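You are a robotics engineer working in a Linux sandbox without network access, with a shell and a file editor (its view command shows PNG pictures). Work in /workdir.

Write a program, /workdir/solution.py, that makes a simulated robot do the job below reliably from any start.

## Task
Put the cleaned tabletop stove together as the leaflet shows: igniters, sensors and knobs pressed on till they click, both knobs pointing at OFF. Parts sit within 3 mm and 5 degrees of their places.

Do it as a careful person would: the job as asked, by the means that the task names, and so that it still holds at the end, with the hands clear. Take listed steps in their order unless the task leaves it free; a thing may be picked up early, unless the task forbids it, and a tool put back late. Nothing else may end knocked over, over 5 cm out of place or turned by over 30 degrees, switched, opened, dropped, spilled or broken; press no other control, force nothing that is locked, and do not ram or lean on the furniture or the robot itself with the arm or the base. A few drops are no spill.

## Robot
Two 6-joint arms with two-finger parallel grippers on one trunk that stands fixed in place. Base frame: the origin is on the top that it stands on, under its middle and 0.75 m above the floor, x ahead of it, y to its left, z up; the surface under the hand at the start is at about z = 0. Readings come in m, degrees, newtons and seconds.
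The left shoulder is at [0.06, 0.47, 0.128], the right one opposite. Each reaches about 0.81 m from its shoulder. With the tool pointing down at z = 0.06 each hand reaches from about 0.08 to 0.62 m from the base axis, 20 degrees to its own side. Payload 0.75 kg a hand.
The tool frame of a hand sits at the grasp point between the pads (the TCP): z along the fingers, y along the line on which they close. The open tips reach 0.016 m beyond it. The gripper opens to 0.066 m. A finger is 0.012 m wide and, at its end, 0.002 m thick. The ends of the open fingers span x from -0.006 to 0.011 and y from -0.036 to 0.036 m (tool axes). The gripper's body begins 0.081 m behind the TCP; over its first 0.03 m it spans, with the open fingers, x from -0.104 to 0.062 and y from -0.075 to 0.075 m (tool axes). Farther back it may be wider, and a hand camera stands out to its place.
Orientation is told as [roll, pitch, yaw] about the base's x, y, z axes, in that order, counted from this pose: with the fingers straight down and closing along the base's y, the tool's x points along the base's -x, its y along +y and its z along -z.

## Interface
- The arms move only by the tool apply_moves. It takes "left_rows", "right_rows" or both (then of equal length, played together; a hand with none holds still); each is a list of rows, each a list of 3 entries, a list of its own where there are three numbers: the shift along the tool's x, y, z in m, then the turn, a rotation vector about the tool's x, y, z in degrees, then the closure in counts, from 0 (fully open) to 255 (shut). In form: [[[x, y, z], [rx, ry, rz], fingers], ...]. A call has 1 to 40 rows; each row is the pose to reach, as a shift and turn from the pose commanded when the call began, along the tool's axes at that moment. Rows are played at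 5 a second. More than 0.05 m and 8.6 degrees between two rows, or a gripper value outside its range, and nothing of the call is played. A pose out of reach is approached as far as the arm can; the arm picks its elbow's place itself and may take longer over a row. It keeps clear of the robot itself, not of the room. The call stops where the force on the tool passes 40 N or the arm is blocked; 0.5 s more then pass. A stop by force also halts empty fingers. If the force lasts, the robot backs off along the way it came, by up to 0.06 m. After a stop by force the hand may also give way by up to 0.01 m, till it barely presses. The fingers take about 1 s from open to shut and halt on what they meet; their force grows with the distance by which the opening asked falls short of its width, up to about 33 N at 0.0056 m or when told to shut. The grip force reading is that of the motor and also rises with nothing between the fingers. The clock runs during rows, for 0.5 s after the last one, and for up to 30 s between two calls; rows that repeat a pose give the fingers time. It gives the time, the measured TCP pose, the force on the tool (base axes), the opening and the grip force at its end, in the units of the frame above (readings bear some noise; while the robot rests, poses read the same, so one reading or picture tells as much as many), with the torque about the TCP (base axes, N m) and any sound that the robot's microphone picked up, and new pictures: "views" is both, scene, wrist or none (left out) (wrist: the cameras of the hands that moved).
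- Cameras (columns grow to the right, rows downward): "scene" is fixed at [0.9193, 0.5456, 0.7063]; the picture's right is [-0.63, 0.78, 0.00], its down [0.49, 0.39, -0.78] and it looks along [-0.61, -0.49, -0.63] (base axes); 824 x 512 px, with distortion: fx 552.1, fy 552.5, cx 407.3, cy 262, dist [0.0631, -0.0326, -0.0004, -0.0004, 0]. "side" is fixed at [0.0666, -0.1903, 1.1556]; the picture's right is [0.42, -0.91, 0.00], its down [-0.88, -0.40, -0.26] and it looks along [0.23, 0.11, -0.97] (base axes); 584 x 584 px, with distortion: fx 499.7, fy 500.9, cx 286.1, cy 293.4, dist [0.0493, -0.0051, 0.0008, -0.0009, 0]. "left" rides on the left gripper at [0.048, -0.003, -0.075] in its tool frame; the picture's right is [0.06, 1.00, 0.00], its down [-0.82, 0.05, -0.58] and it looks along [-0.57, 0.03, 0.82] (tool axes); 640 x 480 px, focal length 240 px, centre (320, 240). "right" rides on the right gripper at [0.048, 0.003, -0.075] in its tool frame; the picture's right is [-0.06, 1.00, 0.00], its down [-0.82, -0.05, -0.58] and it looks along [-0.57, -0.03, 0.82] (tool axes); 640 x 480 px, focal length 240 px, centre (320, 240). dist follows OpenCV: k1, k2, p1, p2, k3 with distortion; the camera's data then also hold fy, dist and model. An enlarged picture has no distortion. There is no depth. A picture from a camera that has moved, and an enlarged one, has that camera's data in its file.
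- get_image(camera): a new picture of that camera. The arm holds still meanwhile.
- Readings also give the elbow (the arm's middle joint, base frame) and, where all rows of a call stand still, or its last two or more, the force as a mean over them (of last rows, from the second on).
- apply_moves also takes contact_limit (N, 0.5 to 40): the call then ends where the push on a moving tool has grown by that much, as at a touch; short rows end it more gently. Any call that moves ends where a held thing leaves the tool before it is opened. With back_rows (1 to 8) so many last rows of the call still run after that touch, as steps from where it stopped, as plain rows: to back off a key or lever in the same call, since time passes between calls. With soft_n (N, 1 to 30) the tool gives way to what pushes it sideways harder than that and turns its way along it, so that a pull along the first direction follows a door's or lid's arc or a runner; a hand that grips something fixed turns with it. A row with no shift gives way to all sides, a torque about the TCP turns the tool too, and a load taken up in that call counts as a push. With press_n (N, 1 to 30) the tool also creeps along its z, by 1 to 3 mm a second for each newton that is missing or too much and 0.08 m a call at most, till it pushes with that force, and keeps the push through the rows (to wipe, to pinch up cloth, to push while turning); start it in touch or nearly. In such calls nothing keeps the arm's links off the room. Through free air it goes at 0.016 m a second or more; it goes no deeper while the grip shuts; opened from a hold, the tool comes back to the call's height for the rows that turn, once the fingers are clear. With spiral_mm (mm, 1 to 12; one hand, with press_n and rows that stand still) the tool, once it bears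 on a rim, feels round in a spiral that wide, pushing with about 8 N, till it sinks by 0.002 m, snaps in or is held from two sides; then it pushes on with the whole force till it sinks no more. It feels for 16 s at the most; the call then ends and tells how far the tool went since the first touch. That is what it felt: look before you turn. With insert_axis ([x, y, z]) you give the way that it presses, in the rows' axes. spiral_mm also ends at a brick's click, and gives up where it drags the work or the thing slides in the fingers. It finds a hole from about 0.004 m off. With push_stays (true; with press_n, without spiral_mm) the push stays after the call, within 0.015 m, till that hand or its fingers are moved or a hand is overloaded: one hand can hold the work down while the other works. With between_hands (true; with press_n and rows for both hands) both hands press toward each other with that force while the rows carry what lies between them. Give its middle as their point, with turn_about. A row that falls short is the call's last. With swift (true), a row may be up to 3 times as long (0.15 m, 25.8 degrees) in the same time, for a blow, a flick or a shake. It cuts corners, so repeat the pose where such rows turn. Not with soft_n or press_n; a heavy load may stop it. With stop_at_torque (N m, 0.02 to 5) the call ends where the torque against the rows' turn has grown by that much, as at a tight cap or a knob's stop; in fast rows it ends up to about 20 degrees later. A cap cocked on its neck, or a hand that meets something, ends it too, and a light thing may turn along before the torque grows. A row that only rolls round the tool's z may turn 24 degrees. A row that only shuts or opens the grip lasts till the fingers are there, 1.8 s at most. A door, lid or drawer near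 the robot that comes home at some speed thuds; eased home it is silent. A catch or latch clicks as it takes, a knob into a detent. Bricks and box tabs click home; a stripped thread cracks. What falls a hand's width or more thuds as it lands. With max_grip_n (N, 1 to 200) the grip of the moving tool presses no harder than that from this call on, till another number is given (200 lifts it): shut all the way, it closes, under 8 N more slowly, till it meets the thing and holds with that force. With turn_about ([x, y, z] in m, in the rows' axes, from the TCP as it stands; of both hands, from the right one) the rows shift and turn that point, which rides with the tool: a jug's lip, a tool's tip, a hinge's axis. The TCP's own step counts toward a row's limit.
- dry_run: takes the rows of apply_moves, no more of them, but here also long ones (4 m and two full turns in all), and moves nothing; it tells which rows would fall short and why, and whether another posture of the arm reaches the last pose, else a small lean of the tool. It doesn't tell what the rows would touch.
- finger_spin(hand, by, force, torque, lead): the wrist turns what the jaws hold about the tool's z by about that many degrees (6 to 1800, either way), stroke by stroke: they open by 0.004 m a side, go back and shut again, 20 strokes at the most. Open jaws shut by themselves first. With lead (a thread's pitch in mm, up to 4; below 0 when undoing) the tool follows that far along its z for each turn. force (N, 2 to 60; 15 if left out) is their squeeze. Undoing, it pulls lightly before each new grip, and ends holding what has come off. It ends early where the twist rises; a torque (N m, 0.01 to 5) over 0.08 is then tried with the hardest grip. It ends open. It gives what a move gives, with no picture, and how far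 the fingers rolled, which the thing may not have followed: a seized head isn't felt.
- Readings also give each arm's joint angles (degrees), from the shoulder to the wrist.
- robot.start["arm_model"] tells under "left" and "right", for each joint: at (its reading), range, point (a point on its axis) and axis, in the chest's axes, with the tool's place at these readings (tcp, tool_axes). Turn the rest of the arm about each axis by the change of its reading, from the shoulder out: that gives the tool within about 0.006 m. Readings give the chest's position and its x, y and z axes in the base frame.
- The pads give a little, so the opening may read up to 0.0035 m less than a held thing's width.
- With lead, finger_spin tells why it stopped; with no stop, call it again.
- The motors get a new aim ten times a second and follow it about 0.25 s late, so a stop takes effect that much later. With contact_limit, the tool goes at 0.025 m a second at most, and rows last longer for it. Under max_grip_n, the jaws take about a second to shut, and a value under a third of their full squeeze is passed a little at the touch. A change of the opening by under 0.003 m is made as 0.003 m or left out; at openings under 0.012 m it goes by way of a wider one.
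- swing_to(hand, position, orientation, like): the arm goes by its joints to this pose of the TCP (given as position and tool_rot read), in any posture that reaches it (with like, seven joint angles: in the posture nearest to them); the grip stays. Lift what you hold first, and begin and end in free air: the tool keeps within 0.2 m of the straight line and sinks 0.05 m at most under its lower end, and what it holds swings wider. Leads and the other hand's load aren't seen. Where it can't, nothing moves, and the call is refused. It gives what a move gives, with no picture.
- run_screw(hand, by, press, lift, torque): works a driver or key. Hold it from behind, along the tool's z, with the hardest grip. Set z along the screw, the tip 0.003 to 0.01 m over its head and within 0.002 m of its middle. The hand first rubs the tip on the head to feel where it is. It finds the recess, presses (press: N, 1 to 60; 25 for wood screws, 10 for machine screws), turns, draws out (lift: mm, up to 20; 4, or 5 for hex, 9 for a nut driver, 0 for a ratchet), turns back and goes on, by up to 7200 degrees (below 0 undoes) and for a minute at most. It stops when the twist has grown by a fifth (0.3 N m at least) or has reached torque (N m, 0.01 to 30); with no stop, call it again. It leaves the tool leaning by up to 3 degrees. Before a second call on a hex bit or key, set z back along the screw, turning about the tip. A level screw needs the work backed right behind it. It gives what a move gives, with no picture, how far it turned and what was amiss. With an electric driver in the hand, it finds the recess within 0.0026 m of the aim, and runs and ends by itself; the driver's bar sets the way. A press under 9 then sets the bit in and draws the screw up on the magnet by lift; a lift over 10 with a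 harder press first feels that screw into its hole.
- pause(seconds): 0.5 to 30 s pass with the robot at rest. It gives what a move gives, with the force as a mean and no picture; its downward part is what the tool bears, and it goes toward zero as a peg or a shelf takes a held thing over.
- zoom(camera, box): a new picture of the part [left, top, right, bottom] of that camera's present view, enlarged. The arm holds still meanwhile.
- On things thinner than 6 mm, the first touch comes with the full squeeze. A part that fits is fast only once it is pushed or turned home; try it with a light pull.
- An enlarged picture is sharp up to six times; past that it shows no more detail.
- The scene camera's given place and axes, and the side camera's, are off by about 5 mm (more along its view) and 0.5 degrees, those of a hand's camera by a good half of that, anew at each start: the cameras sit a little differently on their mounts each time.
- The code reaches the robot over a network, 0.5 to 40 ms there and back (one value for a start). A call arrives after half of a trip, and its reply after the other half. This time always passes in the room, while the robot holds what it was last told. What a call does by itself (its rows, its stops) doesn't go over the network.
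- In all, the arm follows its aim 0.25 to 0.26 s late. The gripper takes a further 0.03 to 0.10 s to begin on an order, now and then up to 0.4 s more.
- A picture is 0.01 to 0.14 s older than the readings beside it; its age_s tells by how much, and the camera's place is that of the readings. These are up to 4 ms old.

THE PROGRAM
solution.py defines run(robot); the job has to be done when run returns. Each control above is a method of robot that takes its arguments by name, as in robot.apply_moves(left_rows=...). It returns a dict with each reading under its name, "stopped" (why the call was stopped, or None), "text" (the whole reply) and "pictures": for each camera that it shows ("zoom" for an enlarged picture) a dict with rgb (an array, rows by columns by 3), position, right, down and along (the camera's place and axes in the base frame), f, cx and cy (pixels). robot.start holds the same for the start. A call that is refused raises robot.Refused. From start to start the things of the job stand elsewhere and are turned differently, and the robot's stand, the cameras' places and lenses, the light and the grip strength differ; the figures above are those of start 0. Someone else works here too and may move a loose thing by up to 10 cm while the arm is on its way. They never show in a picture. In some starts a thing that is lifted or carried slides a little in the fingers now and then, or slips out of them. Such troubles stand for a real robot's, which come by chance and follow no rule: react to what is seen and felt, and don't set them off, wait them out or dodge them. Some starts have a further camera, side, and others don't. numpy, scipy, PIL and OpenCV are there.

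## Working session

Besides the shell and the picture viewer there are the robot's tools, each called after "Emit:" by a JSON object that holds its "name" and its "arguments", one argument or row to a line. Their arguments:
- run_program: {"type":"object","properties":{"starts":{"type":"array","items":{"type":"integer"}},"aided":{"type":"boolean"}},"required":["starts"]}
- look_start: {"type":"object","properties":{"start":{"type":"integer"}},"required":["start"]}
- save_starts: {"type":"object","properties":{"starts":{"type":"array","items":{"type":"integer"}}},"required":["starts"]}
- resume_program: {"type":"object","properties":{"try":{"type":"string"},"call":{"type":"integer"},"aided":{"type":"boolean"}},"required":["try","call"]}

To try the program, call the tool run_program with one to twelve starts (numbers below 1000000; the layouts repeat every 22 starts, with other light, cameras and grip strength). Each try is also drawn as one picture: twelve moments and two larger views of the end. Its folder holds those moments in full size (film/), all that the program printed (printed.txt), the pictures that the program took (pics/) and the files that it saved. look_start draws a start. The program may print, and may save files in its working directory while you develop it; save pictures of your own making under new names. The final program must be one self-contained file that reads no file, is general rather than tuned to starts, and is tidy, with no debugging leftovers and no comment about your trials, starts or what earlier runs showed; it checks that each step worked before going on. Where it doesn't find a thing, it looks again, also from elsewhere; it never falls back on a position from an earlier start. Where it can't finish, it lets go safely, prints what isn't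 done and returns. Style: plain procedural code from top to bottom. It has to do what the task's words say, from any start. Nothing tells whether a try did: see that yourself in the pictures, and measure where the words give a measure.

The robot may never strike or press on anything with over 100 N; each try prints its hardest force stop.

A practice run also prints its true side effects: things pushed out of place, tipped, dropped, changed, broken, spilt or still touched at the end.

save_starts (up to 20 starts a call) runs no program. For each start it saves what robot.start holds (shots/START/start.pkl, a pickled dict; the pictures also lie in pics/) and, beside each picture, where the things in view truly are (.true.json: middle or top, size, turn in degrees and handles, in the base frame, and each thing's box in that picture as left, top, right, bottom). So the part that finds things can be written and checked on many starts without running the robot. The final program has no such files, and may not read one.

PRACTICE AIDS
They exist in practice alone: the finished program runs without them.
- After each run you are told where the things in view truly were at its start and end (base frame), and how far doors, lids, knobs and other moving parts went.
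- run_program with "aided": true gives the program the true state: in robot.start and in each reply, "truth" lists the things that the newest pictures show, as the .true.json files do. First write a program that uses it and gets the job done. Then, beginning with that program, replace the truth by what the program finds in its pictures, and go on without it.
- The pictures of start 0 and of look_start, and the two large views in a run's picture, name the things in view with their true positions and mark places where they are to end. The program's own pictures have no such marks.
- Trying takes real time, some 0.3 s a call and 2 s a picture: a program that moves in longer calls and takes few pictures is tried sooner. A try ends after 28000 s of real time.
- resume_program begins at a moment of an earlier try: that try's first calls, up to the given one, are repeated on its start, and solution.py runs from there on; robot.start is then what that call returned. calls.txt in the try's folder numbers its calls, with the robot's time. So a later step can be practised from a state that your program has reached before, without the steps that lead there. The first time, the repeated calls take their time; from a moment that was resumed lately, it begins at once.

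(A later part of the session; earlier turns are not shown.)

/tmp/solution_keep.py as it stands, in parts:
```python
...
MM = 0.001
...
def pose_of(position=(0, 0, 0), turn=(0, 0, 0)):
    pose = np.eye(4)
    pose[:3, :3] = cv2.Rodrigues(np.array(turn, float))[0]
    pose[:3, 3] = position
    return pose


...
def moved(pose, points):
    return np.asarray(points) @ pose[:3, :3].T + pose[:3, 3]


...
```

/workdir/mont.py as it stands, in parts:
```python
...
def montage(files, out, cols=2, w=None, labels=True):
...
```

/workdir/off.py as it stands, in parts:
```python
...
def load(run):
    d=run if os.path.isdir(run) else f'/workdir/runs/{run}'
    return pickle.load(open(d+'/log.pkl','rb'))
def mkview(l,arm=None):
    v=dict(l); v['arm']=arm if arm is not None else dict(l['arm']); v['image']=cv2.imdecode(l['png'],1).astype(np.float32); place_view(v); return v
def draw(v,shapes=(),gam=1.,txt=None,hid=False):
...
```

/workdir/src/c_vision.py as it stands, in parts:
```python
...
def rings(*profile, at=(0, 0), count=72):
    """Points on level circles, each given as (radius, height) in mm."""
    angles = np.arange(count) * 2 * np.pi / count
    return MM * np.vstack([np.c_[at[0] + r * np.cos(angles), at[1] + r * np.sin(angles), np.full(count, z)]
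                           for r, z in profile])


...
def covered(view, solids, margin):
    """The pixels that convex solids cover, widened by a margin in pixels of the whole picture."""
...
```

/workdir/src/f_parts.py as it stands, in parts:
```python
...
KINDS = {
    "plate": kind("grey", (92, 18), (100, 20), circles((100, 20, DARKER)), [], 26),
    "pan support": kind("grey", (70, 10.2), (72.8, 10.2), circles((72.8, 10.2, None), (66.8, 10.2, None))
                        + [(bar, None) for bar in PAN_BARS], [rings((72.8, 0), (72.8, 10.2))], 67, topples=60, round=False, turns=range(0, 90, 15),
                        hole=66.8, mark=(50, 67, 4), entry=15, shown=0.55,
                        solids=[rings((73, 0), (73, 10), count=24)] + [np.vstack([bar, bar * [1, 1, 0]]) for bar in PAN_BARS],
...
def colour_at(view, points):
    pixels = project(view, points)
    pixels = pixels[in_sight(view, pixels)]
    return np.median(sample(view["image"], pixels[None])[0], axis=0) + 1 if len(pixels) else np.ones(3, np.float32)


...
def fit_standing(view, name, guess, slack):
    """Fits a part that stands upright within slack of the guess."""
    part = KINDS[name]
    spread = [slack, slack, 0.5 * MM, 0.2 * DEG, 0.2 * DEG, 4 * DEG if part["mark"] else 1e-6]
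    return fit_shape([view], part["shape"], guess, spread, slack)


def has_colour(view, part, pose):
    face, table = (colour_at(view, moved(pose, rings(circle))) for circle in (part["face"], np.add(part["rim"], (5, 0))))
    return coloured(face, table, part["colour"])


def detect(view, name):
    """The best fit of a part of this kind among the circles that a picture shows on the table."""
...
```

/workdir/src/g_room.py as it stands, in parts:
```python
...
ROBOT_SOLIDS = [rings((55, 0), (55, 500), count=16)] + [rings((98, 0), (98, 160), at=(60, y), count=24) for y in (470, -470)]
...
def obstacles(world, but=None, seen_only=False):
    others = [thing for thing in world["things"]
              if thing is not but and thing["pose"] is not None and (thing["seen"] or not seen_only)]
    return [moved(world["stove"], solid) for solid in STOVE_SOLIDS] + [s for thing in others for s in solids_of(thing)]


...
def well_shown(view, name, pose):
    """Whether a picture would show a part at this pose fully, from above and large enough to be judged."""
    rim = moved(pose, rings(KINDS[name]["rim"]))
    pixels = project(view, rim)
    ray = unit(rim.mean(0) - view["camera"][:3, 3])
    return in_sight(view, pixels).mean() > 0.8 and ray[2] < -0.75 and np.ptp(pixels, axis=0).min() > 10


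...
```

```bash
cd /workdir; cat src/f_parts.py src/g_room.py
```

```text
# ---------------------------------------------------------------- the parts

LESS_BLUE, LESS_WHITE = (1, 0, -1), (0, -0.5, -0.5)
HUES = {"grey": (0, 180), "blue": (220, 40), "yellow": (51.5, 18.5), "copper": (22.5, 10.5), "red": (336, 36)}
PAN_BARS = [moved(spin(k * np.pi / 2), block((36.2, 72.5), (-2.7, 2.7), (67,))) for k in range(4)]


def kind(colour, face, rim, shape, sides, height, **more):
    """A kind of part, in its own frame (origin under its middle) and in mm.

    face is a circle (radius, height) that shows its colour, and rim the circle that it is first found by.
    """
    return dict(dict(colour=colour, face=face, rim=rim, shape=shape, sides=[(solid, None) for solid in sides], hole=0, mark=None, clicks=0,
                     topples=180, rights=90, shown=0.3, round=True, turns=[0], loose_grips=more.get("grips"),
                     solids=[rings((rim[0], 0), (rim[0], height), count=24)]), **more)


def circles(*edges):
    return [(rings((radius, height)), change) for radius, height, change in edges]


def plug(colour):
    shape = circles((6.1, 24, None)) + [(rings((6.1, 0), (6.1, 24), count=36), None), (rings((1.2, 34), count=12), None)]
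    sides = [rings((6.1, 0), (6.1, 24), (3.5, 27), count=24), rings((1.4, 27), (1.2, 34), count=12)]
    return kind(colour, (4.3, 25.5), (6.1, 24), shape, sides, 34, clicks=19, entry=10, rights=10, grips=[(0, 0, 12, 0, 11.2, 23)])


def burner_base(r):
    shape = circles((r - 0.3, 28, None), (r - 5, 26.5, None), (7, 21.7, BRIGHTER))
    sides = [rings((r - 0.3, 17), (r - 0.3, 28)), rings((8.7, 0), (8.7, 17))]
    return kind("grey", (r - 2, 28), (r - 0.3, 28), shape, sides, 28, entry=17, grips=[(0, 0, 19.5, 0, 2 * r - 1.3, 66)])


def flame_ring(r):
    shape = circles((r - 0.3, 16, None), (r - 10.2, 16, None))
    sides = [rings((r - 0.3, 5.5), (r - 0.3, 16)), rings((r - 5.3, 0), (r - 5.3, 5.5)), rings((r - 10.2, 0))]
    return kind("yellow", (r - 5, 16), (r - 0.3, 16), shape, sides, 16, entry=5.5, grips=[(0, 0, 7.5, 0, 2 * r - 1.3, 66)])


def burner_cap(r):
    shape = [(rings((r + 0.6, 5), (r + 0.6, 11.1), (0.7 * r, 13)), LESS_BLUE)]
    sides = [shape[0][0], rings((r - 11.5, 0), (r - 11.5, 5))]
    return kind("blue", (r / 2, 13), (r + 0.6, 9), shape, sides, 14, entry=5, grips=[(0, 0, 4, 0, 2 * r - 0.9, 66)])


# A grip is (x, y, z of the fingers' ends, yaw in degrees, gap when held, gap to come with).
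# entry is the height over its seat at which a part first meets what guides it. mark gives a part's turn:
# the radius and height of the circle on which bright features lie, and how many there are. A part that clicks
# can be pressed again with its grip raised by that much, so that the fingers bear on its shoulder.
KINDS = {
    "plate": kind("grey", (92, 18), (100, 20), circles((100, 20, DARKER)), [], 26),
    "pan support": kind("grey", (70, 10.2), (72.8, 10.2), circles((72.8, 10.2, None), (66.8, 10.2, None))
                        + [(bar, None) for bar in PAN_BARS], [rings((72.8, 0), (72.8, 10.2))], 67, topples=60, round=False, turns=range(0, 90, 15),
                        hole=66.8, mark=(50, 67, 4), entry=15, shown=0.55,
                        solids=[rings((73, 0), (73, 10), count=24)] + [np.vstack([bar, bar * [1, 1, 0]]) for bar in PAN_BARS],
                        grips=[(48, 0, 54, 0, 5.4, 24)]),
    "drip ring": kind("grey", (52, 3), (65.1, 15), circles((65.1, 15, None), (62.5, 15, None), (46.7, 3, None)),
                      [rings((64, 0), (65.1, 15)), rings((46.7, 0))], 15, topples=60, hole=46.7, entry=4.8,
                      grips=[(0, y, 6.5, 0, 2.2, 15) for y in (-63.7, 63.7)]),
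    "large burner cap": burner_cap(28), "small burner cap": burner_cap(22),
    "large flame ring": flame_ring(28), "small flame ring": flame_ring(22),
    "large burner base": burner_base(28), "small burner base": burner_base(22),
    "knob": kind("red", (13, 12), (18, 11), [(rings((18, 0), (18, 11.7)), LESS_RED),
                                             (block((1.9, 15.6), (-1.7, 1.7), (25,)), LESS_WHITE)],
                 [rings((18, 0), (18, 11.7)), block((-16, 16), (-4.5, 4.5), (11.7, 25))], 25,
                 mark=(9, 25, 1), clicks=1.5, entry=12, turns=range(0, 180, 45), loose_grips=[(0, 0, 4, 0, 35.5, 50)],
                 grips=[(0, 0, 15.5, yaw, 8.6, 22) for yaw in (0, 180)]),
    "bezel": kind("grey", (15, 8), (21, 8), circles((21, 8, None), (8.5, 8, None)), [rings((21, 0), (21, 8))], 8, entry=8, topples=90,
                  grips=[(0, 0, 2, 0, 40.7, 55)]),
    "flame sensor": plug("copper"), "igniter": plug("grey"),
}


def colour_at(view, points):
    pixels = project(view, points)
    pixels = pixels[in_sight(view, pixels)]
    return np.median(sample(view["image"], pixels[None])[0], axis=0) + 1 if len(pixels) else np.ones(3, np.float32)


def coloured(colours, grey, name):
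    """Which of these colours go by that name, judged against something dark grey in the same light."""
    hue, saturation, value = cv2.split(cv2.cvtColor(np.atleast_2d(colours / grey).reshape(-1, 1, 3), cv2.COLOR_RGB2HSV))
    middle, width = HUES[name]
    fits = (saturation < 0.3) & (value > 1.12) if name == "grey" else (saturation > 0.3) & (abs(wrapped(hue - middle, 360)) < width)
    return fits.reshape(colours.shape[:-1])


def turned_to_mark(view, mark, pose):
    radius, height, count = mark
    brightness = sample(view["image"], project(view, moved(pose, rings((radius, height), count=180)))[None])[0, :, 1]
    folded = gaussian_filter1d(brightness.reshape(count, -1).mean(0), 1.5, mode="wrap")
    return pose @ spin(np.argmax(folded) * 2 * DEG)


def fit_standing(view, name, guess, slack):
    """Fits a part that stands upright within slack of the guess."""
    part = KINDS[name]
    spread = [slack, slack, 0.5 * MM, 0.2 * DEG, 0.2 * DEG, 4 * DEG if part["mark"] else 1e-6]
    return fit_shape([view], part["shape"], guess, spread, slack)


def has_colour(view, part, pose):
    face, table = (colour_at(view, moved(pose, rings(circle))) for circle in (part["face"], np.add(part["rim"], (5, 0))))
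    return coloured(face, table, part["colour"])


def detect(view, name):
    """The best fit of a part of this kind among the circles that a picture shows on the table."""
    part, grain = KINDS[name], 1.5 * MM
    corner = view["camera"][:2, 3] - 0.36
    image, seen = top_view(view, corner, (0.72, 0.72), part["rim"][1] * MM, grain)
    score = circle_score(edge_field(image, seen), part["rim"][0] * MM / grain)
    peaks = np.argwhere((score == cv2.dilate(score, np.ones((7, 7)))) & (score > 0.2))
    fits = []
    for peak in sorted(peaks, key=lambda peak: -score[tuple(peak)])[:8]:
        guess = pose_of((*(corner + peak * grain), 0))
        fits.append(fit_standing(view, name, turned_to_mark(view, part["mark"], guess) if part["mark"] else guess, 3 * MM))
    return max((fit for fit in fits if has_colour(view, part, fit[0])), key=lambda fit: fit[1], default=(None, 0))
# ---------------------------------------------------------------- what stands where, and the ways between

ROBOT_SOLIDS = [rings((55, 0), (55, 500), count=16)] + [rings((98, 0), (98, 160), at=(60, y), count=24) for y in (470, -470)]
# Spots to look down on: x, y to the arm's side, and the camera's distance.
SURVEY_SPOTS = ((0.19, 0.03, 0.32), (0.3, 0.2, 0.41), (0.44, 0.27, 0.41), (0.3, 0.35, 0.41), (0.36, 0.49, 0.41))
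FURTHER_SPOTS = [(x, y, 0.3) for x in (0.14, 0.26, 0.38, 0.5, 0.62) for y in (0.08, 0.2, 0.32, 0.44, 0.56)]
MAP_CORNER, MAP_GRAIN, MAP_SIZE = np.array([-0.2, -0.9]), 2 * MM, (600, 900)


def new_world(arms, stove):
    things = [dict(name=name, pose=None, seen=False, fallen=False, fitted=False)
              for name in KINDS for _ in range(1 if name == "plate" or "small" in name or "large" in name else 2)]
    return dict(arms=arms, stove=stove, things=things)


def solids_of(thing):
    return [moved(thing["pose"], solid) for solid in KINDS[thing["name"]]["solids"]]


def obstacles(world, but=None, seen_only=False):
    others = [thing for thing in world["things"]
              if thing is not but and thing["pose"] is not None and (thing["seen"] or not seen_only)]
    return [moved(world["stove"], solid) for solid in STOVE_SOLIDS] + [s for thing in others for s in solids_of(thing)]


def standing(pose):
    return pose_of(pose[:3, 3] * [1, 1, 0]) @ spin(yaw_of(pose))


def well_shown(view, name, pose):
    """Whether a picture would show a part at this pose fully, from above and large enough to be judged."""
    rim = moved(pose, rings(KINDS[name]["rim"]))
    pixels = project(view, rim)
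    ray = unit(rim.mean(0) - view["camera"][:3, 3])
    return in_sight(view, pixels).mean() > 0.8 and ray[2] < -0.75 and np.ptp(pixels, axis=0).min() > 10


def take_stock(world, view, wanted=None):
    """Checks the loose things where a picture should show them, and looks in it for those that are missing."""
    for thing in world["things"]:
        name, pose, share = thing["name"], thing["pose"], 0
        if thing["fitted"] or thing["fallen"] or any(arm["load"] is thing for arm in world["arms"]):
            continue
        rest = dict(view, hidden=view["hidden"] | covered(view, obstacles(world, thing, True) + ROBOT_SOLIDS, 0))
        if pose is not None and (thing is wanted or well_shown(rest, name, pose)):
            pose, share = fit_standing(view, name, standing(pose), 4 * MM)
            if share<=0.6: dbg('lost',name,view['id'],share,thing['pose'][:3,3])  #dbg
            thing["seen"] = share > 0.6
        if not thing["seen"]:
            pose, share = detect(rest, name)
            thing["seen"] = share > 0.72 and well_shown(rest, name, pose)
            if thing['seen']: dbg('found',name,view['id'],round(share,2),pose[:3,3])  #dbg
        if thing["seen"] and share:
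            thing["pose"] = pose


def look_at(world, arm, spot, distance, lean=0.0, sideways=0.0):
    """A picture of a spot from above, from farther off if need be, or None if the hand cannot get there."""
    bearing = np.arctan2(spot[1] - arm["shoulder"][1], spot[0] - arm["shoulder"][0])
    heights = widened(height_map(obstacles(world) + ROBOT_SOLIDS), 20 * MM)
    for farther in (0, 0.03, 0.06):
        hand = viewing_pose(arm, spot, distance + farther, wrapped(-arm["side"] * np.pi / 2 - bearing), lean, sideways)
        if hand is not None and depth_in(heights, moved(hand, hand_cloud(FULL_GAP))) < -25 * MM:
            try:
                travel(world, arm, hand, FULL_GAP)
            except Trouble as trouble:
                print("looking round: %s" % trouble)
                return None
            return look(arm, NEARER)
    return None


def survey(world, spots, wanted):
    """Looks at the table from above these (arm, x, y, distance) in turn, until the wanted things have been seen."""
    for arm, x, y, distance in spots:
        if all(thing["seen"] for thing in wanted):
            break
        view = look_at(world, arm, (x, y, 0), distance)
        if view:
            take_stock(world, view)


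def survey_spots(world, spots):
    return [(arm, x, y * arm["side"] - 0.04, distance) for arm in world["arms"] for x, y, distance in spots]


def height_map(solids):
    heights = np.zeros(MAP_SIZE, np.float32)
    for solid in sorted(solids, key=lambda solid: solid[:, 2].max()):
        corners = np.round((solid[:, 1::-1] - MAP_CORNER[::-1]) / MAP_GRAIN).astype(np.int32)
        cv2.fillConvexPoly(heights, cv2.convexHull(corners), float(solid[:, 2].max()))
    return heights


def widened(heights, margin):
    size = 1 + 2 * int(round(margin / MAP_GRAIN))
    return cv2.dilate(heights, cv2.getStructuringElement(cv2.MORPH_ELLIPSE, (size, size)))


def heights_at(heights, points):
    cells = np.clip(np.round((points[:, :2] - MAP_CORNER) / MAP_GRAIN).astype(int), 0, np.array(MAP_SIZE) - 1)
    return heights[cells[:, 0], cells[:, 1]]


def depth_in(heights, points):
    """How far the worst of these points lies under the tops of things; below zero, how far above them."""
    return (heights_at(heights, points) - points[:, 2]).max()


def hand_cloud(gap):
    """Points on the fingers, the gripper's body and its cameras, in the hand's frame."""
    points = []
    for h in np.r_[0:20:4, 20:92:8]:
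        back, front, thick = (np.interp(h, (0, 16, 36, 52, 68), size) for size in
                              ((-5.2, -11, -20, -26, -32), (5.2, 9, 14, 20, 25), (2, 8, 17, 25, 29)))
        ys = 500 * gap + np.array([0, thick / 2, thick])
        points.append(block(np.linspace(back, front, 5), np.r_[ys, -ys], (-h,)))
    for xs, half, zs in (((-41, 24), 77, (-91, -126)), ((24, 54), 22, (-88, -108)), ((-114, -41), 35, (-104, -150)),
                         ((-45, 40), 40, (-170, -215, -255))):
        points.append(block(np.linspace(*xs, 5), np.linspace(-half, half, half // 6), zs))
    return np.vstack(points)


def travel(world, arm, goal, gap=None):
    """Parks the other arm and takes this one to a pose, with the fingers opened to a gap if one is given."""
    for other in world["arms"]:
        if other is not arm and np.linalg.norm(hand_at(other)[:3, 3] - parking_pose(other)[:3, 3]) > 0.03:
            carry(world, other, parking_pose(other))
            swing(other, parking_pose(other))
    if gap and gap < arm["gap"] - 1 * MM:
        set_fingers(arm, gap)
    carry(world, arm, goal)
    if gap and gap > arm["gap"] + 1 * MM:
        set_fingers(arm, gap)


def carry(world, arm, goal):
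    """Moves the hand straight up, across at a height that clears everything, and straight down."""
    start = hand_at(arm)
    cloud = hand_cloud(arm["gap"])
    if arm["load"]:
        cloud = np.vstack([cloud] + [moved(arm["in_hand"], solid) for solid in KINDS[arm["load"]["name"]]["solids"]])
    heights = widened(height_map(obstacles(world, arm["load"])), 20 * MM)
    way = [(hand[2, 3], depth_in(heights, moved(hand, cloud)) + 25 * MM) for hand in [start] + arc(arm, start, goal, 0.015)]
    level = max([z + depth for z, depth in way if depth > 0], default=0)
    corners = [start] + [raised(hand, max(level - hand[2, 3], 0)) for hand in (start, goal)] + [goal]
    follow(arm, [hand for a, b in zip(corners, corners[1:]) for hand in arc(arm, a, b) + [b]])


# ---------------------------------------------------------------- choosing a grip

PITCHES = np.array([0, -8, 8, -16, 16, -23, 23, -30, -36]) * DEG
ROOM = ((2 * MM, 1000), (4 * MM, 6), (8 * MM, 2), (14 * MM, 0.6))  # a margin, and the cost of not having it


def strain(arm, maps, hand, cloud, lift):
    """How awkward it is to bring the hand straight down to this pose; very large if it cannot be done."""
    if hand[2, 2] > -0.3 or not reachable(arm, hand) or not reachable(arm, raised(hand, lift)):
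        return 1000
    q = joints_for(arm, hand) / DEG
    pitch, roll = np.arcsin(hand[2, :2]) / DEG
    points = moved(hand, cloud)
    cost = sum(weight * np.clip(depth_in(heights, points) / (4 * MM), 0, 1) for heights, (_, weight) in zip(maps, ROOM))
    cost += 0.5 * (pitch / (20 if pitch < 0 else 14)) ** 2 + (roll / 6) ** 2
    return cost + (max(62 - q[2], 0) / 12) ** 2 + (q[3] / 40) ** 2 + (q[5] / 135) ** 8


def turns_of(count):
    return [spin(2 * np.pi * k / count) for k in range(count)]


def best_plan(world, thing, grips, pitches, turns, targets):
    """The least awkward arm, grip and turn with which to take a thing to one of the (cost, pose) that targets(pitch) gives."""
    heights = height_map(obstacles(world, thing) + ROBOT_SOLIDS)
    maps = [widened(heights, margin) for margin, _ in ROOM]
    plans = [dict(cost=1000)]
    for arm, (x, y, z, yaw, held, opening), pitch in itertools.product(world["arms"], grips, pitches):
        z = max(z, 1.2 + 5.2 * abs(np.sin(pitch)))
        grip = hand_pose(np.array([x, y, z]) * MM, yaw * DEG, pitch) @ pose_of(3 * MM * (1 - np.cos(pitch)) * UP)
        cloud = hand_cloud((opening + 2) * MM)
        costs = [strain(arm, maps, thing["pose"] @ turn @ grip, cloud, 0.14) for turn in turns]
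        if min(costs) < 100:
            cost, place = min(((cost + strain(arm, maps, pose @ grip, cloud, 0.07), pose)
                               for cost, pose in targets(pitch)), key=lambda end: end[0])
            plans.append(dict(cost=cost + min(costs), arm=arm, grip=grip, held=held * MM, opening=opening * MM,
                              turn=turns[np.argmin(costs)], place=place))
    return min(plans, key=lambda plan: plan["cost"])


def plan_fitting(world, thing, seat):
    """How to take a part that stands on the table straight to its seat."""
    part = KINDS[thing["name"]]
    turns = turns_of(part["mark"][2] if part["mark"] else 24)
    return best_plan(world, thing, part["grips"], PITCHES, turns, lambda pitch: [(0, seat @ turn) for turn in turns])


def free_spots(world, thing, seat):
    """The roomiest places on the table, with the cost of fitting a part from there."""
    world = dict(world, things=[other for other in world["things"] if other is not thing])
    free = height_map(obstacles(world) + ROBOT_SOLIDS) == 0
    spots = block(range(190, 521, 10), range(-480, 401, 10), (0,))
    room = heights_at(cv2.distanceTransform(free.astype(np.uint8), cv2.DIST_L2, 5), spots) * MAP_GRAIN
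    room -= KINDS[thing["name"]]["rim"][0] * MM
    chosen = []
    while len(chosen) < 8 and room.max() > 10 * MM:
        pose = pose_of(spots[room.argmax()])
        chosen.append(((0.05 / room.max()) ** 2 + plan_fitting(world, dict(thing, pose=pose), seat)["cost"] / 2, pose))
        room[np.linalg.norm(spots - pose[:3, 3], axis=1) < 0.1] = 0
    return chosen


def plan_aside(world, thing, seat):
    """How to take a part as it lies and set it on a free spot, as nearly upright as the hand's pitch allows."""
    def targets(pitch):
        tilts = [wrapped(limit * DEG - pitch) for limit in (38, -55, -68)] + [-np.sign(pitch) * np.pi / 2]
        for tilt in [0] if -68 * DEG < pitch < 38 * DEG else tilts:
            falls_over = part["rights"] < abs(tilt) / DEG < 89
            for (cost, spot), turn in itertools.product(spots, turns_of(12)):
                yield cost + (tilt / (20 * DEG)) ** 2 + 100 * falls_over, spot @ turn @ resting(part, pose_of(turn=(0, tilt, 0)))

    part, spots = KINDS[thing["name"]], free_spots(world, thing, seat)
    pitches = np.arange(4 - part["topples"], part["topples"], 8) * DEG
    return best_plan(world, thing, part["loose_grips"], pitches, turns_of(24 if part["round"] else part["mark"][2]), targets)
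```

```bash
cd /workdir; cat src/h_fallen.py src/dev.py mk.sh src/exp7.py
```

```text
# ---------------------------------------------------------------- parts that are not where they should be

# The hand's lean and sideways lean in degrees, for looks at a spot from several sides.
LEANS = ((-20, 0), (10, 18), (10, -18), (0, 0), (-10, -18), (-10, 18), (25, 0))
# Where to search, from the place at which a thing was lost.
AROUND = [np.zeros(3)] + [0.13 * ring * heading(k * np.pi / 3 / ring) for ring in (1, 2) for k in range(6 * ring)]


def shape_facing(part, pose, view):
    """The outlines that a part in any pose shows to a camera."""
    facing = pose[:3, 2] @ unit(view["camera"][:3, 3] - pose[:3, 3])
    return part["sides"][:1] + (part["shape"] if facing > 0.3 else part["sides"][1:])


def resting(part, pose):
    """A part, turned as in this pose, with its middle over the origin and its lowest point at height zero."""
    points = moved(pose, np.vstack([solid for solid, _ in part["sides"]]))
    return pose_of((*-points.mean(0)[:2], -points[:, 2].min())) @ pose


def ways_to_lie(part):
    return [resting(part, spin(azimuth) @ pose_of(turn=(0, tilt, 0)) @ spin(turn * DEG))
            for tilt in np.arange(0, part["topples"] + 1, 15) * DEG
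            for azimuth in np.linspace(0, 2 * np.pi, 1 + int(23 * np.sin(tilt)), endpoint=False)
            for turn in part["turns"]]


def focused(world, view, thing, spot):
    """A view with maps of where a thing's colour shows and of the edges there; what is known to look like it is left out."""
    part, image = KINDS[thing["name"]], view["image"]
    scale = MM * view["f"] / np.linalg.norm(view["camera"][:3, 3] - spot)
    twins = [solid for other in world["things"] if other is not thing and other["seen"]
             and KINDS[other["name"]]["rim"] == part["rim"] for solid in solids_of(other)]
    twins += [moved(world["stove"], solid) for solid, _ in STOVE_SHAPE if np.ptp(solid[:, 0]) < 25 * MM]
    likely = coloured(cv2.blur(image, (3, 3)), np.median(image[view["hidden"]], axis=0), part["colour"])
    likely = (likely & ~covered(view, twins, 2)).astype(np.float32)
    likely = np.clip(4 * cv2.GaussianBlur(likely, (0, 0), 1.2 * scale + 1), 0, 1)
    field = edge_field(image, likely * ~view["hidden"])
    field = cv2.GaussianBlur(np.dstack([field.real, field.imag]).astype(np.float32), (0, 0), 1.8 * scale)
    return dict(view, likely=likely, field=field)


def colour_share(view, solid, pose):
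    """How much of a solid's outline has the colour that is looked for."""
    pixels = outline(view, solid, pose)[1]
    return np.where(in_sight(view, pixels), sample(view["likely"], pixels[None])[0], 0.6).mean()


def edge_scores(view, shape, pose, shifts):
    """For each shift of a shape from this pose, how well its outline runs along the edges of a picture."""
    points, _, normals = (np.concatenate(column) for column in zip(*[outline(view, solid, pose) for solid, _ in shape]))
    few = slice(None, None, 1 + len(points) // 64)
    pixels = project(view, shifts[:, None] + moved(pose, points[few])).astype(np.float32)
    field = cv2.remap(view["field"], pixels, None, cv2.INTER_NEAREST)
    twice = (normals[few, 1] + 1j * normals[few, 0]) ** 2
    return (field[..., 0] @ twice.real + field[..., 1] @ twice.imag) / len(twice)


def detect_fallen(world, views, thing, spot, reach):
    """The best fit of a part in any pose within reach of a spot, on the table or on the stove, and how good it is."""
    part, views = KINDS[thing["name"]], [focused(world, view, thing, spot) for view in views]
    floor = height_map([moved(world["stove"], STOVE_SOLIDS[0])])
    massive = [other for other in world["things"] if other["seen"] and not KINDS[other["name"]]["hole"]]
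    cores = -widened(-height_map(obstacles(dict(world, things=massive), thing)), 6 * MM)
    steps = np.arange(-reach, reach, max(reach / 20, 3 * MM)) / MM
    places = block(steps, steps, (0, 10, 20, 34)) + spot * [1, 1, 0]
    places[:, 2] += heights_at(floor, places)
    guesses = []
    for lie in ways_to_lie(part):
        pose = pose_of(spot) @ lie
        scores = sum(edge_scores(view, shape_facing(part, pose, view), pose, places - spot) for view in views)
        guesses.append((scores.max(), pose_of(places[scores.argmax()]) @ lie))
    fits = []
    for _, pose in sorted(guesses, key=lambda guess: -guess[0])[:40]:
        for slack in (5 * MM, 2 * MM):
            spread = [slack] * 3 + [12 * DEG] * 2 + [10 * DEG if part["mark"] else 1e-6]
            pose, share = fit_shape(views, shape_facing(part, pose, views[0]), pose, spread, slack)
        share *= min(np.mean([colour_share(view, part["sides"][0][0], pose) for view in views]) / 0.68, 1)
        depth = depth_in(cores, moved(pose, np.vstack([solid for solid, _ in part["sides"]])))
        fits.append((pose, share - 0.04 * max(depth / MM - 3, 0) - 0.002 * max(-depth / MM, 0)))
    return sorted(fits, key=lambda fit: -fit[1]) if RAW else max(fits, key=lambda fit: fit[1])  #dbg
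    return max(fits, key=lambda fit: fit[1])
RAW=False  #dbg


def looks_round(world, spot, distance):
    """Up to three pictures of a spot from different sides, by the nearer arm that can take at least two."""
    for arm in sorted(world["arms"], key=lambda arm: np.linalg.norm(arm["shoulder"] - spot)):
        views = (look_at(world, arm, spot, distance, lean * DEG, sideways * DEG) for lean, sideways in LEANS)
        views = list(itertools.islice(filter(None, views), 3))
        if len(views) > 1:
            return views
    return []


def look_closely(world, thing, spot):
    """Searches round a spot for a thing in any pose: first from afar, then from near its likeliest place."""
    part = KINDS[thing["name"]]
    size = part["rim"][0] * MM
    for distance, reach, needed in ((0.24 + size, 0.07 + size / 2, 0.42), (0.16 + 1.3 * size, 0.02, 0.58)):
        views = looks_round(world, spot, distance)
        pose, merit = detect_fallen(world, views, thing, spot, reach) if views else (None, 0)
        dbg('closely',thing['name'],[v['id'] for v in views],spot,round(reach,3),round(merit,2),*([] if pose is None else [pose[:3,3],round(tilt_of(pose)/DEG)]))  #dbg
        if merit < needed:
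            return
        spot = moved(pose, part["sides"][0][0].mean(0))
    if part["round"]:
        pose = pose_of(pose[:3, 3]) @ spin(np.arctan2(pose[1, 2], pose[0, 2])) @ pose_of(turn=(0, tilt_of(pose), 0))
    thing.update(pose=pose, seen=True, fallen=True)
    if tilt_of(pose) < 10 * DEG and abs(pose[2, 3]) < 5 * MM:
        pose, share = detect(dict(views[0], hidden=~covered(views[0], solids_of(thing), 12)), thing["name"])
        if share > 0.6:
            thing.update(pose=pose, fallen=False)


def find(world, thing):
    """Looks for a thing that is not in its known place, beginning where it was last seen; tells if it was found."""
    last = standing(thing["pose"])[:3, 3] if thing["pose"] is not None else np.array([0.3, 0, 0])
    if not thing["fallen"]:
        spots = [(arm, last[0], last[1], 0.33) for arm in world["arms"]] + survey_spots(world, FURTHER_SPOTS)
        spots.sort(key=lambda spot: np.hypot(*(spot[1:3] - last[:2])) - 0.01 * spot[0]["side"] * spot[2])
        survey(world, spots, [thing])
    for spot in last + AROUND + 0.03 * UP:
        if not thing["seen"] and 0.08 < spot[0] < 0.66:
            look_closely(world, thing, spot)
    return thing["seen"]


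def mislay(thing, pose):
    """Notes that a thing may lie in any way somewhere under this pose."""
    thing.update(pose=standing(pose), seen=False, fallen=True)


# ================= development harness =================
import pickle as _pickle, time as _time
LOG=dict(views=[],moves=[],notes=[]); TAG=['']; NCALL=[0]
def dbg(*a):
    t=' '.join(np.array2string(x,precision=1 if np.abs(x).max()>.7 or x.size<3 or np.abs(x).max()<.05 else 3,suppress_small=True) if isinstance(x,np.ndarray) else str(x) for x in a); LOG['notes'].append((NCALL[0],t)); open('dbg.txt','a').write('%d %s\n'%(NCALL[0],t))
_look=look; _take=take_readings
def _armstate(arm): return {k:(v.copy() if hasattr(v,'copy') else v) for k,v in arm.items() if k not in('robot','reply','load')}
def look(arm,box=WHOLE):
    import inspect
    v=_look(arm,box)
    ok,jpg=cv2.imencode('.png',v['image'].astype(np.uint8))
    LOG['views'].append(dict(tag=TAG[0],caller=inspect.stack()[1].function,png=jpg,arm=_armstate(arm),box=box,nmove=len(LOG['moves']),truth=_TR[0],load=arm['load'] and arm['load']['name'],things=[dict(t) for t in LOG['world']['things']] if 'world' in LOG else None,stove=LOG['world']['stove'] if 'world' in LOG else None,**{k:v[k] for k in('f','gap','centre','joints')}))
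    v['id']=len(LOG['views'])-1; LOG['views'][-1]['call']=NCALL[0]; LOG['views'][-1]['told']=v.get('told')
    return v
def take_readings(arm,reply):
    _take(arm,reply)
    LOG['moves'].append(dict(tag=TAG[0],name=arm['name'],joints=arm['joints'],aim=arm.get('aim'),call=NCALL[0],offsets=arm['offsets'],reply={k:v for k,v in reply.items() if k not in('pictures','truth','text','arm_model')}))
_TR=[None]; MAXCALLS=globals().get('MAXCALLS',[1100])
class _Enough(Exception): pass
class _Spy:
    def __init__(s,r): s._r=r; s.start=r.start; s.Refused=r.Refused
    def __getattr__(s,n):
        f=getattr(s._r,n)
        def g(**kw):
            if NCALL[0]>MAXCALLS[0] or _time.process_time()>900: raise _Enough()
            NCALL[0]+=1; r=f(**kw)
            if r.get('stopped') or r.get('heard') or 'out of reach' in r['text']: dbg('   reply:',r.get('stopped'),r.get('heard'),[l for l in r['text'].split('\n') if 'reach' in l])
            if r.get('truth'): _TR[0]=r['truth']
            return r
        return g
_run=run
def run(robot):
    np.set_printoptions(precision=4,suppress=True,linewidth=200)
    LOG['truth0']=robot.start.get('truth')
    try: _run(_Spy(robot))
    except _Enough: print('HARNESS: enough')
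    finally:
        w=LOG.pop('world',None)
        if w: LOG['stove']=w['stove']; LOG['things']=w['things']
        _pickle.dump(LOG,open('log.pkl','wb'))
#!/bin/bash
# builds solution.py with the harness; "final" builds it without
cd /workdir/src
if [ "$1" = final ]; then for f in [a-z]_*.py; do grep -v '#dbg' $f; echo; echo; done | python3 -c "import sys;sys.stdout.write(sys.stdin.read().rstrip()+'\n')" > ../solution.py
else for f in [a-z]_*.py "$@" dev.py; do cat $f; echo; echo; done > ../solution.py; fi
python3 -m py_compile ../solution.py
# experiment: drop parts on their way, let the real recovery work, go on whatever happens
RNG=[None]; ARMED=[False]; DROP_P=.25; ONLY=None
_order=order
def order(arm,control,**kw):
    import inspect
    key=arm['name']+'_rows'; st=[f.function for f in inspect.stack()[:8]]
    if ARMED[0] and arm['load'] and control=='apply_moves' and 'carry' in st and 'put' in st:
        ARMED[0]=False
        rows=kw[key]; k=int(RNG[0].integers(3,max(len(rows),4))); rows=[list(r) for r in (rows+rows[-1:]*2)[:k+2]]
        for r in rows[k:]: r[2]=max(0,int(255*(1-(arm['gap']+.012)/FULL_GAP)))
        before=tcp_pose(arm,arm['aim']); _order(arm,control,**{key:rows},views='none')
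        arm['aim']=tcp_joints(arm,before@pose_of(rows[-1][0],np.array(rows[-1][1])*DEG))
        dbg('DROP',arm['load']['name'],k,len(kw[key]),load_at(arm)[:3,3],'from',arm['load']['pose'][:3,3])
        set_fingers(arm,0)
        raise Trouble('the held thing left the tool')
    _order(arm,control,**kw)
_lc=look_closely
def look_closely(world,arm,thing,spot):
    _lc(world,arm,thing,spot)
    T=[(t['centre'],t['tilt']) for t in (_TR[0] or []) if t['name'].replace('stove ','')==thing['name']]
    dbg('  truth',thing['seen'],T)
_fs=fill_seat
def fill_seat(world,name,seat):
    if RNG[0] is None: RNG[0]=np.random.default_rng(int(abs(world['stove'][0,3]*1e7)))
    ARMED[0]=RNG[0].random()<DROP_P and (ONLY is None or any(o in name for o in ONLY))
    _fs(world,name,seat)
```

```bash
cd /workdir; cat off.py | head -60; cat tmp/rest.py; cat tmp/mv.py; python3 - <<'E'
import pickle,numpy as np
L=pickle.load(open('runs/027_start112/log.pkl','rb'))
for i in (93,137,141):
    v=L['views'][i]
    print(i,[(t['name'],np.round(np.array(t['centre'])*1000,1).tolist()) for t in v['truth'] if 'small' in t['name'] or 'drip' in t['name'] or 'large' in t['name']])
E
```

```text
"""offline helpers: loads the sources and logs"""
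import pickle,sys,glob,os,numpy as np,cv2,mont
np.set_printoptions(precision=4,suppress=True,linewidth=200)
for _f in sorted(glob.glob('/workdir/src/[a-z]_*.py')): exec(compile(open(_f).read(),_f,'exec'))
def dbg(*a): pass
def load(run):
    d=run if os.path.isdir(run) else f'/workdir/runs/{run}'
    return pickle.load(open(d+'/log.pkl','rb'))
def mkview(l,arm=None):
    v=dict(l); v['arm']=arm if arm is not None else dict(l['arm']); v['image']=cv2.imdecode(l['png'],1).astype(np.float32); place_view(v); return v
def draw(v,shapes=(),gam=1.,txt=None,hid=False):
    im=(255*(v['image'][:,:,::-1]/255)**gam).astype(np.uint8).copy()
    if hid:
        c,_=cv2.findContours(v['hidden'].astype(np.uint8),cv2.RETR_LIST,cv2.CHAIN_APPROX_NONE); cv2.drawContours(im,c,-1,(0,255,255),1)
    for k,(shape,pose) in enumerate(shapes):
        for sol in shape:
            P,px,n=outline(v,sol[0],pose,5); px=px[in_sight(v,px)]
            for p in px: cv2.circle(im,tuple(((p-.5)*16).astype(int)),12,[(0,255,0),(255,0,255),(255,255,0),(0,0,255)][k%4],-1,cv2.LINE_AA,4)
    if txt: cv2.putText(im,txt,(4,20),0,.6,(0,255,0),2)
    return im
import sys,glob,re,collections,numpy as np
S=collections.defaultdict(list)
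for d in sorted(sum([glob.glob('/workdir/runs/%s_*'%r) for r in sys.argv[1:]],[])):
    cur=None
    for l in open(d+'/dbg.txt'):
        m=re.match(r'\d+ == (.*) (left|right) (\S+) pitch (\S+)',l)
        if m: cur=m.group(1); low=[]; rest=None
        g=[np.array(x.split(),float) for x in re.findall(r'\[([-\d. e]*?)\]',l)]
        if cur and ' lowered ' in l: low.append(g[0])
        if cur and ' rests ' in l: rest=g[0]; S[cur,'rest'].append(g[0])
        if cur and ' check ' in l and rest is not None: S[cur,'check'].append(g[0]); S[cur,'take'].append(low[0]); rest=None
for (k,w),v in sorted(S.items()):
    v=np.array(v); print('%-18s %-5s n%3d  z mean %.1f sd %.1f min %.1f max %.1f | xy rms %.1f max %.1f'%(k,w,len(v),v[:,2].mean(),v[:,2].std(),v[:,2].min(),v[:,2].max(),np.sqrt((v[:,:2]**2).sum(1).mean()),np.hypot(*v[:,:2].T).max()))
import sys; sys.path.insert(0,'/workdir')
from off import *
ims=[];C={}
for a in sys.argv[3:]:
    r,s,i=a.split('/'); L=C.setdefault((r,s),None) or load('%s_start%s'%(r,s)); C[r,s]=L; l=L['views'][int(i)]; ims.append(draw(mkview(l),[],.8,a+' '+l['tag']))
mont.montage(ims,'tmp/a.png',int(sys.argv[1]),int(sys.argv[2]))
93 [('drip ring', [428.0, 37.0, 66.0]), ('large burner base', [428.0, 37.0, 77.0]), ('large flame ring', [427.0, 38.0, 93.0]), ('large burner cap', [347.0, 501.0, 7.0]), ('drip ring', [428.0, -147.0, 66.0]), ('small burner base', [428.0, -147.0, 77.0]), ('small flame ring', [429.0, -147.0, 93.0]), ('small burner cap', [480.0, -462.0, 7.0])]
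137 [('drip ring', [428.0, 37.0, 66.0]), ('large burner base', [428.0, 37.0, 77.0]), ('large flame ring', [428.0, 37.0, 93.0]), ('large burner cap', [428.0, 37.0, 102.0]), ('drip ring', [428.0, -147.0, 66.0]), ('small burner base', [428.0, -147.0, 77.0]), ('small flame ring', [429.0, -147.0, 93.0]), ('small burner cap', [480.0, -462.0, 7.0])]
141 [('drip ring', [428.0, 37.0, 66.0]), ('large burner base', [428.0, 37.0, 77.0]), ('large flame ring', [428.0, 37.0, 93.0]), ('large burner cap', [428.0, 37.0, 102.0]), ('drip ring', [428.0, -147.0, 66.0]), ('small burner base', [428.0, -147.0, 77.0]), ('small flame ring', [429.0, -147.0, 93.0]), ('small burner cap', [429.0, -146.0, 102.0])]
```

```bash
cd /workdir; python3 tmp/mv.py 2 800 027/112/16 027/112/17 027/112/18 027/112/77
```

```text
(no output)
```

View /workdir/tmp/a.png

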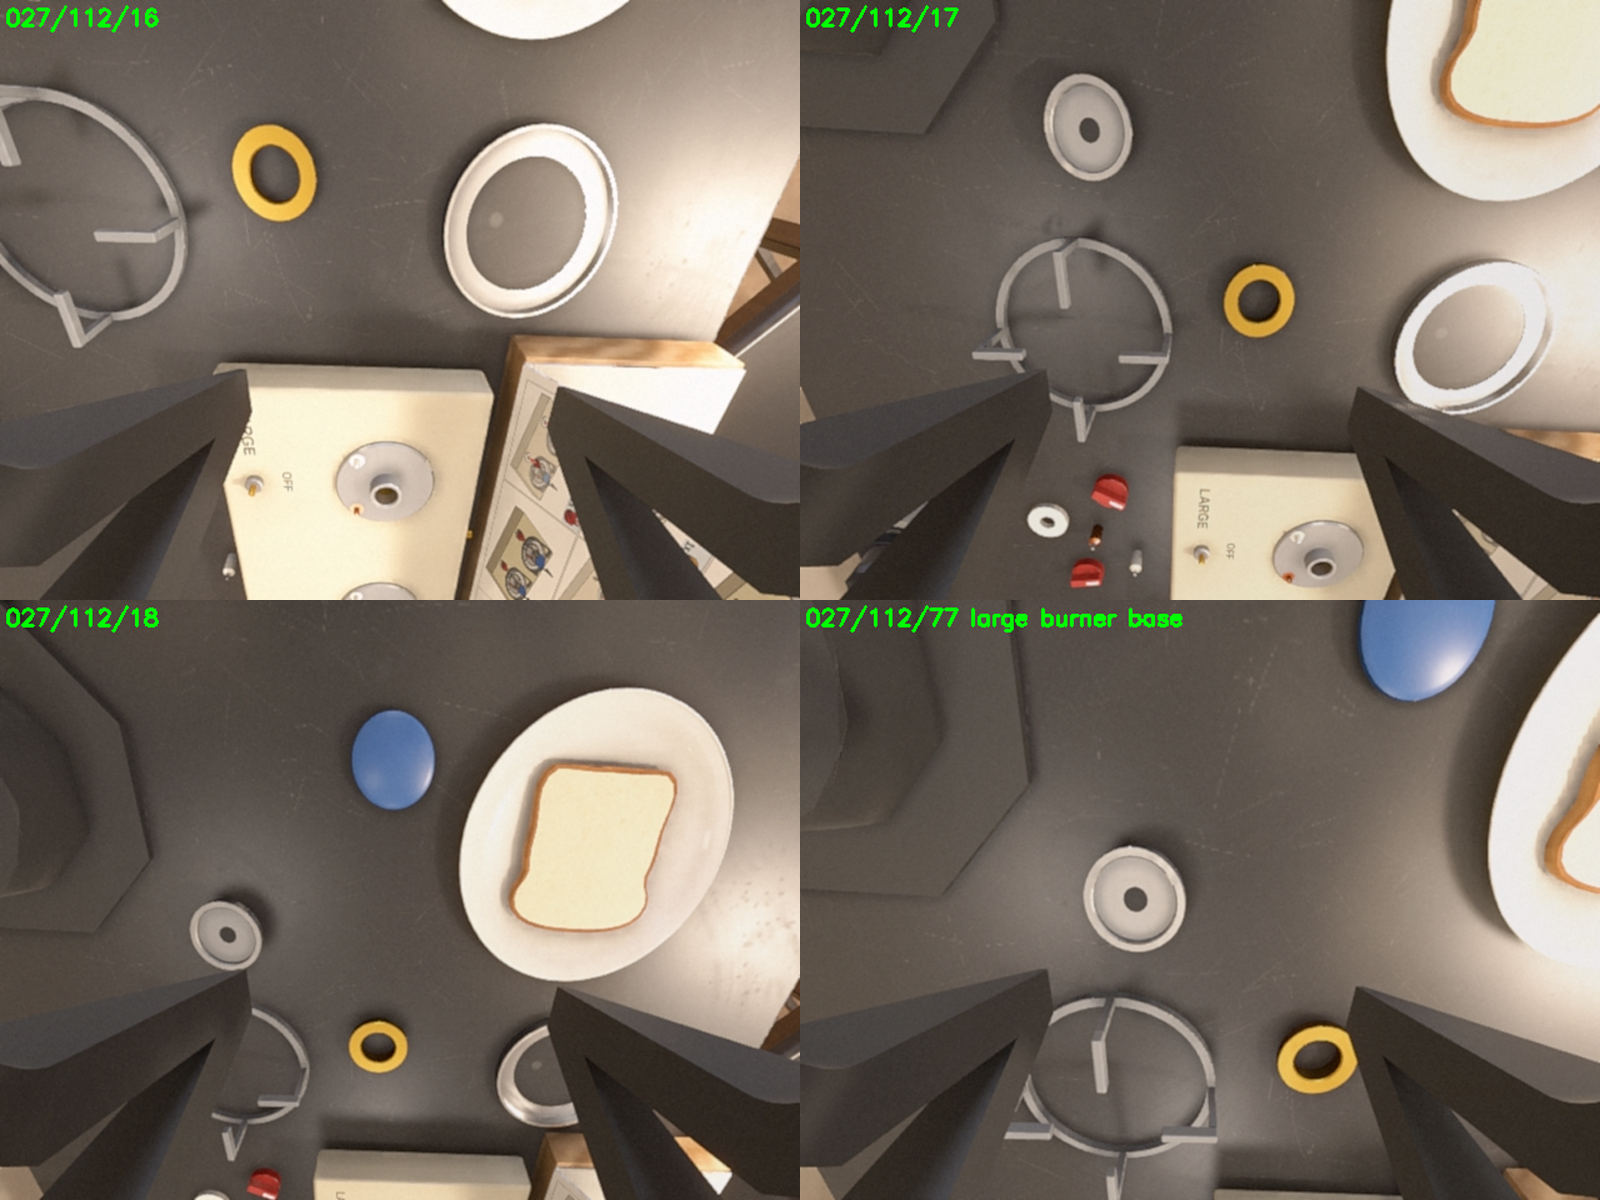

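```bash
cd /workdir; python3 tmp/rest.py 026 027 | grep -v take
```

```text
bezel              check n 14  z mean -0.1 sd 0.2 min -0.4 max 0.3 | xy rms 0.6 max 0.9
bezel              rest  n 16  z mean 0.5 sd 2.2 min -0.8 max 6.5 | xy rms 0.6 max 1.3
drip ring          check n 16  z mean -0.1 sd 0.2 min -0.5 max 0.2 | xy rms 0.6 max 1.1
drip ring          rest  n 16  z mean -0.1 sd 0.6 min -1.3 max 1.2 | xy rms 0.8 max 1.4
flame sensor       check n 16  z mean 0.4 sd 0.1 min 0.2 max 0.6 | xy rms 0.6 max 1.4
flame sensor       rest  n 16  z mean 1.9 sd 0.5 min 1.2 max 2.8 | xy rms 0.7 max 1.8
igniter            check n 22  z mean 0.5 sd 0.2 min 0.1 max 0.9 | xy rms 0.6 max 1.2
igniter            rest  n 24  z mean 3.8 sd 2.9 min 0.7 max 10.9 | xy rms 1.0 max 2.7
knob               check n 14  z mean -0.3 sd 0.3 min -0.7 max 0.1 | xy rms 0.8 max 1.4
knob               rest  n 14  z mean 1.4 sd 0.4 min 0.7 max 2.0 | xy rms 0.8 max 1.4
large burner base  check n  8  z mean 0.4 sd 0.2 min 0.1 max 0.7 | xy rms 0.5 max 0.8
large burner base  rest  n 11  z mean 4.1 sd 6.2 min -0.1 max 14.4 | xy rms 1.0 max 1.8
large burner cap   check n  8  z mean -0.1 sd 0.3 min -0.4 max 0.5 | xy rms 0.9 max 1.6
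large burner cap   rest  n  8  z mean 0.3 sd 0.2 min -0.1 max 0.6 | xy rms 1.3 max 2.3
large flame ring   check n  8  z mean 0.2 sd 0.4 min -0.4 max 1.1 | xy rms 1.0 max 1.3
large flame ring   rest  n  8  z mean 0.3 sd 0.5 min -0.4 max 1.4 | xy rms 1.0 max 1.3
pan support        check n 14  z mean 0.0 sd 0.4 min -0.4 max 0.9 | xy rms 0.8 max 1.5
pan support        rest  n 14  z mean -0.3 sd 0.6 min -1.4 max 0.5 | xy rms 1.9 max 4.5
small burner base  check n  8  z mean -0.1 sd 0.4 min -0.6 max 0.9 | xy rms 0.5 max 0.8
small burner base  rest  n  8  z mean 0.3 sd 0.4 min -0.2 max 1.0 | xy rms 0.7 max 1.5
small burner cap   check n  8  z mean -0.6 sd 0.2 min -0.8 max -0.3 | xy rms 1.0 max 2.4
small burner cap   rest  n 16  z mean 6.7 sd 6.9 min -0.8 max 18.4 | xy rms 1.4 max 3.2
small flame ring   check n  8  z mean 0.3 sd 0.3 min -0.3 max 0.6 | xy rms 0.6 max 0.9
small flame ring   rest  n  9  z mean 0.5 sd 1.1 min -0.4 max 3.4 | xy rms 1.2 max 3.1
```

```bash
cd /workdir; cat > tmp/miss.py <<'E'
import sys; sys.path.insert(0,'/workdir')
from off import *
L=load('027_start112')
ims=[]
for i,name,p in ((17,'large burner base',(.227,.374,0)),(18,'large burner base',(.227,.374,0)),(18,'large burner cap',(.356,.5,0)),(77,'large burner base',(.227,.374,0))):
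    l=L['views'][i]; v=mkview(l); part=KINDS[name]
    world=dict(stove=l['stove'],things=l['things'],arms=[])
    thing=[t for t in world['things'] if t['name']==name][0]
    rest=dict(v,hidden=v['hidden']|covered(v,obstacles(world,thing,True)+ROBOT_SOLIDS,0))
    pose,share=fit_standing(v,name,pose_of(p),3*MM)
    face, table = (colour_at(v, moved(pose, rings(circle))) for circle in (part["face"], np.add(part["rim"], (5, 0))))
    print(i,name,round(share,2),pose[:3,3],has_colour(v,part,pose),face,table,well_shown(rest,name,pose))
    d=detect(rest,name); print('   detect',d[1],None if d[0] is None else d[0][:3,3])
    ims.append(draw(rest,[(part['shape'],pose)],.8,hid=True))
mont.montage(ims,'tmp/a.png',2,800)
E
python3 tmp/miss.py
```

```text
17 large burner base 0.72 [0.2258 0.3747 0.0012] True [173.2954 158.0342 145.3906] [55.7031 49.3408 43.4565] True
   detect 0.7029702970297029 [0.2258 0.3747 0.0012]
18 large burner base 0.87 [0.225  0.3742 0.0005] True [167.4443 152.7324 140.9756] [73.5703 66.4766 60.1797] False
   detect 0.8717948717948718 [0.225  0.3742 0.0005]
18 large burner cap 0.71 [0.3542 0.5009 0.0007] True [ 75.8008 101.3032 149.5947] [52.9712 46.3564 41.2222] True
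   detect 0.6904761904761905 [0.3542 0.5009 0.0007]
77 large burner base 0.76 [0.2268 0.374  0.0025] True [206.9824 189.9131 173.5742] [80.7539 72.7544 66.6914] True
   detect 0.7615384615384615 [0.2268 0.374  0.0025]
```

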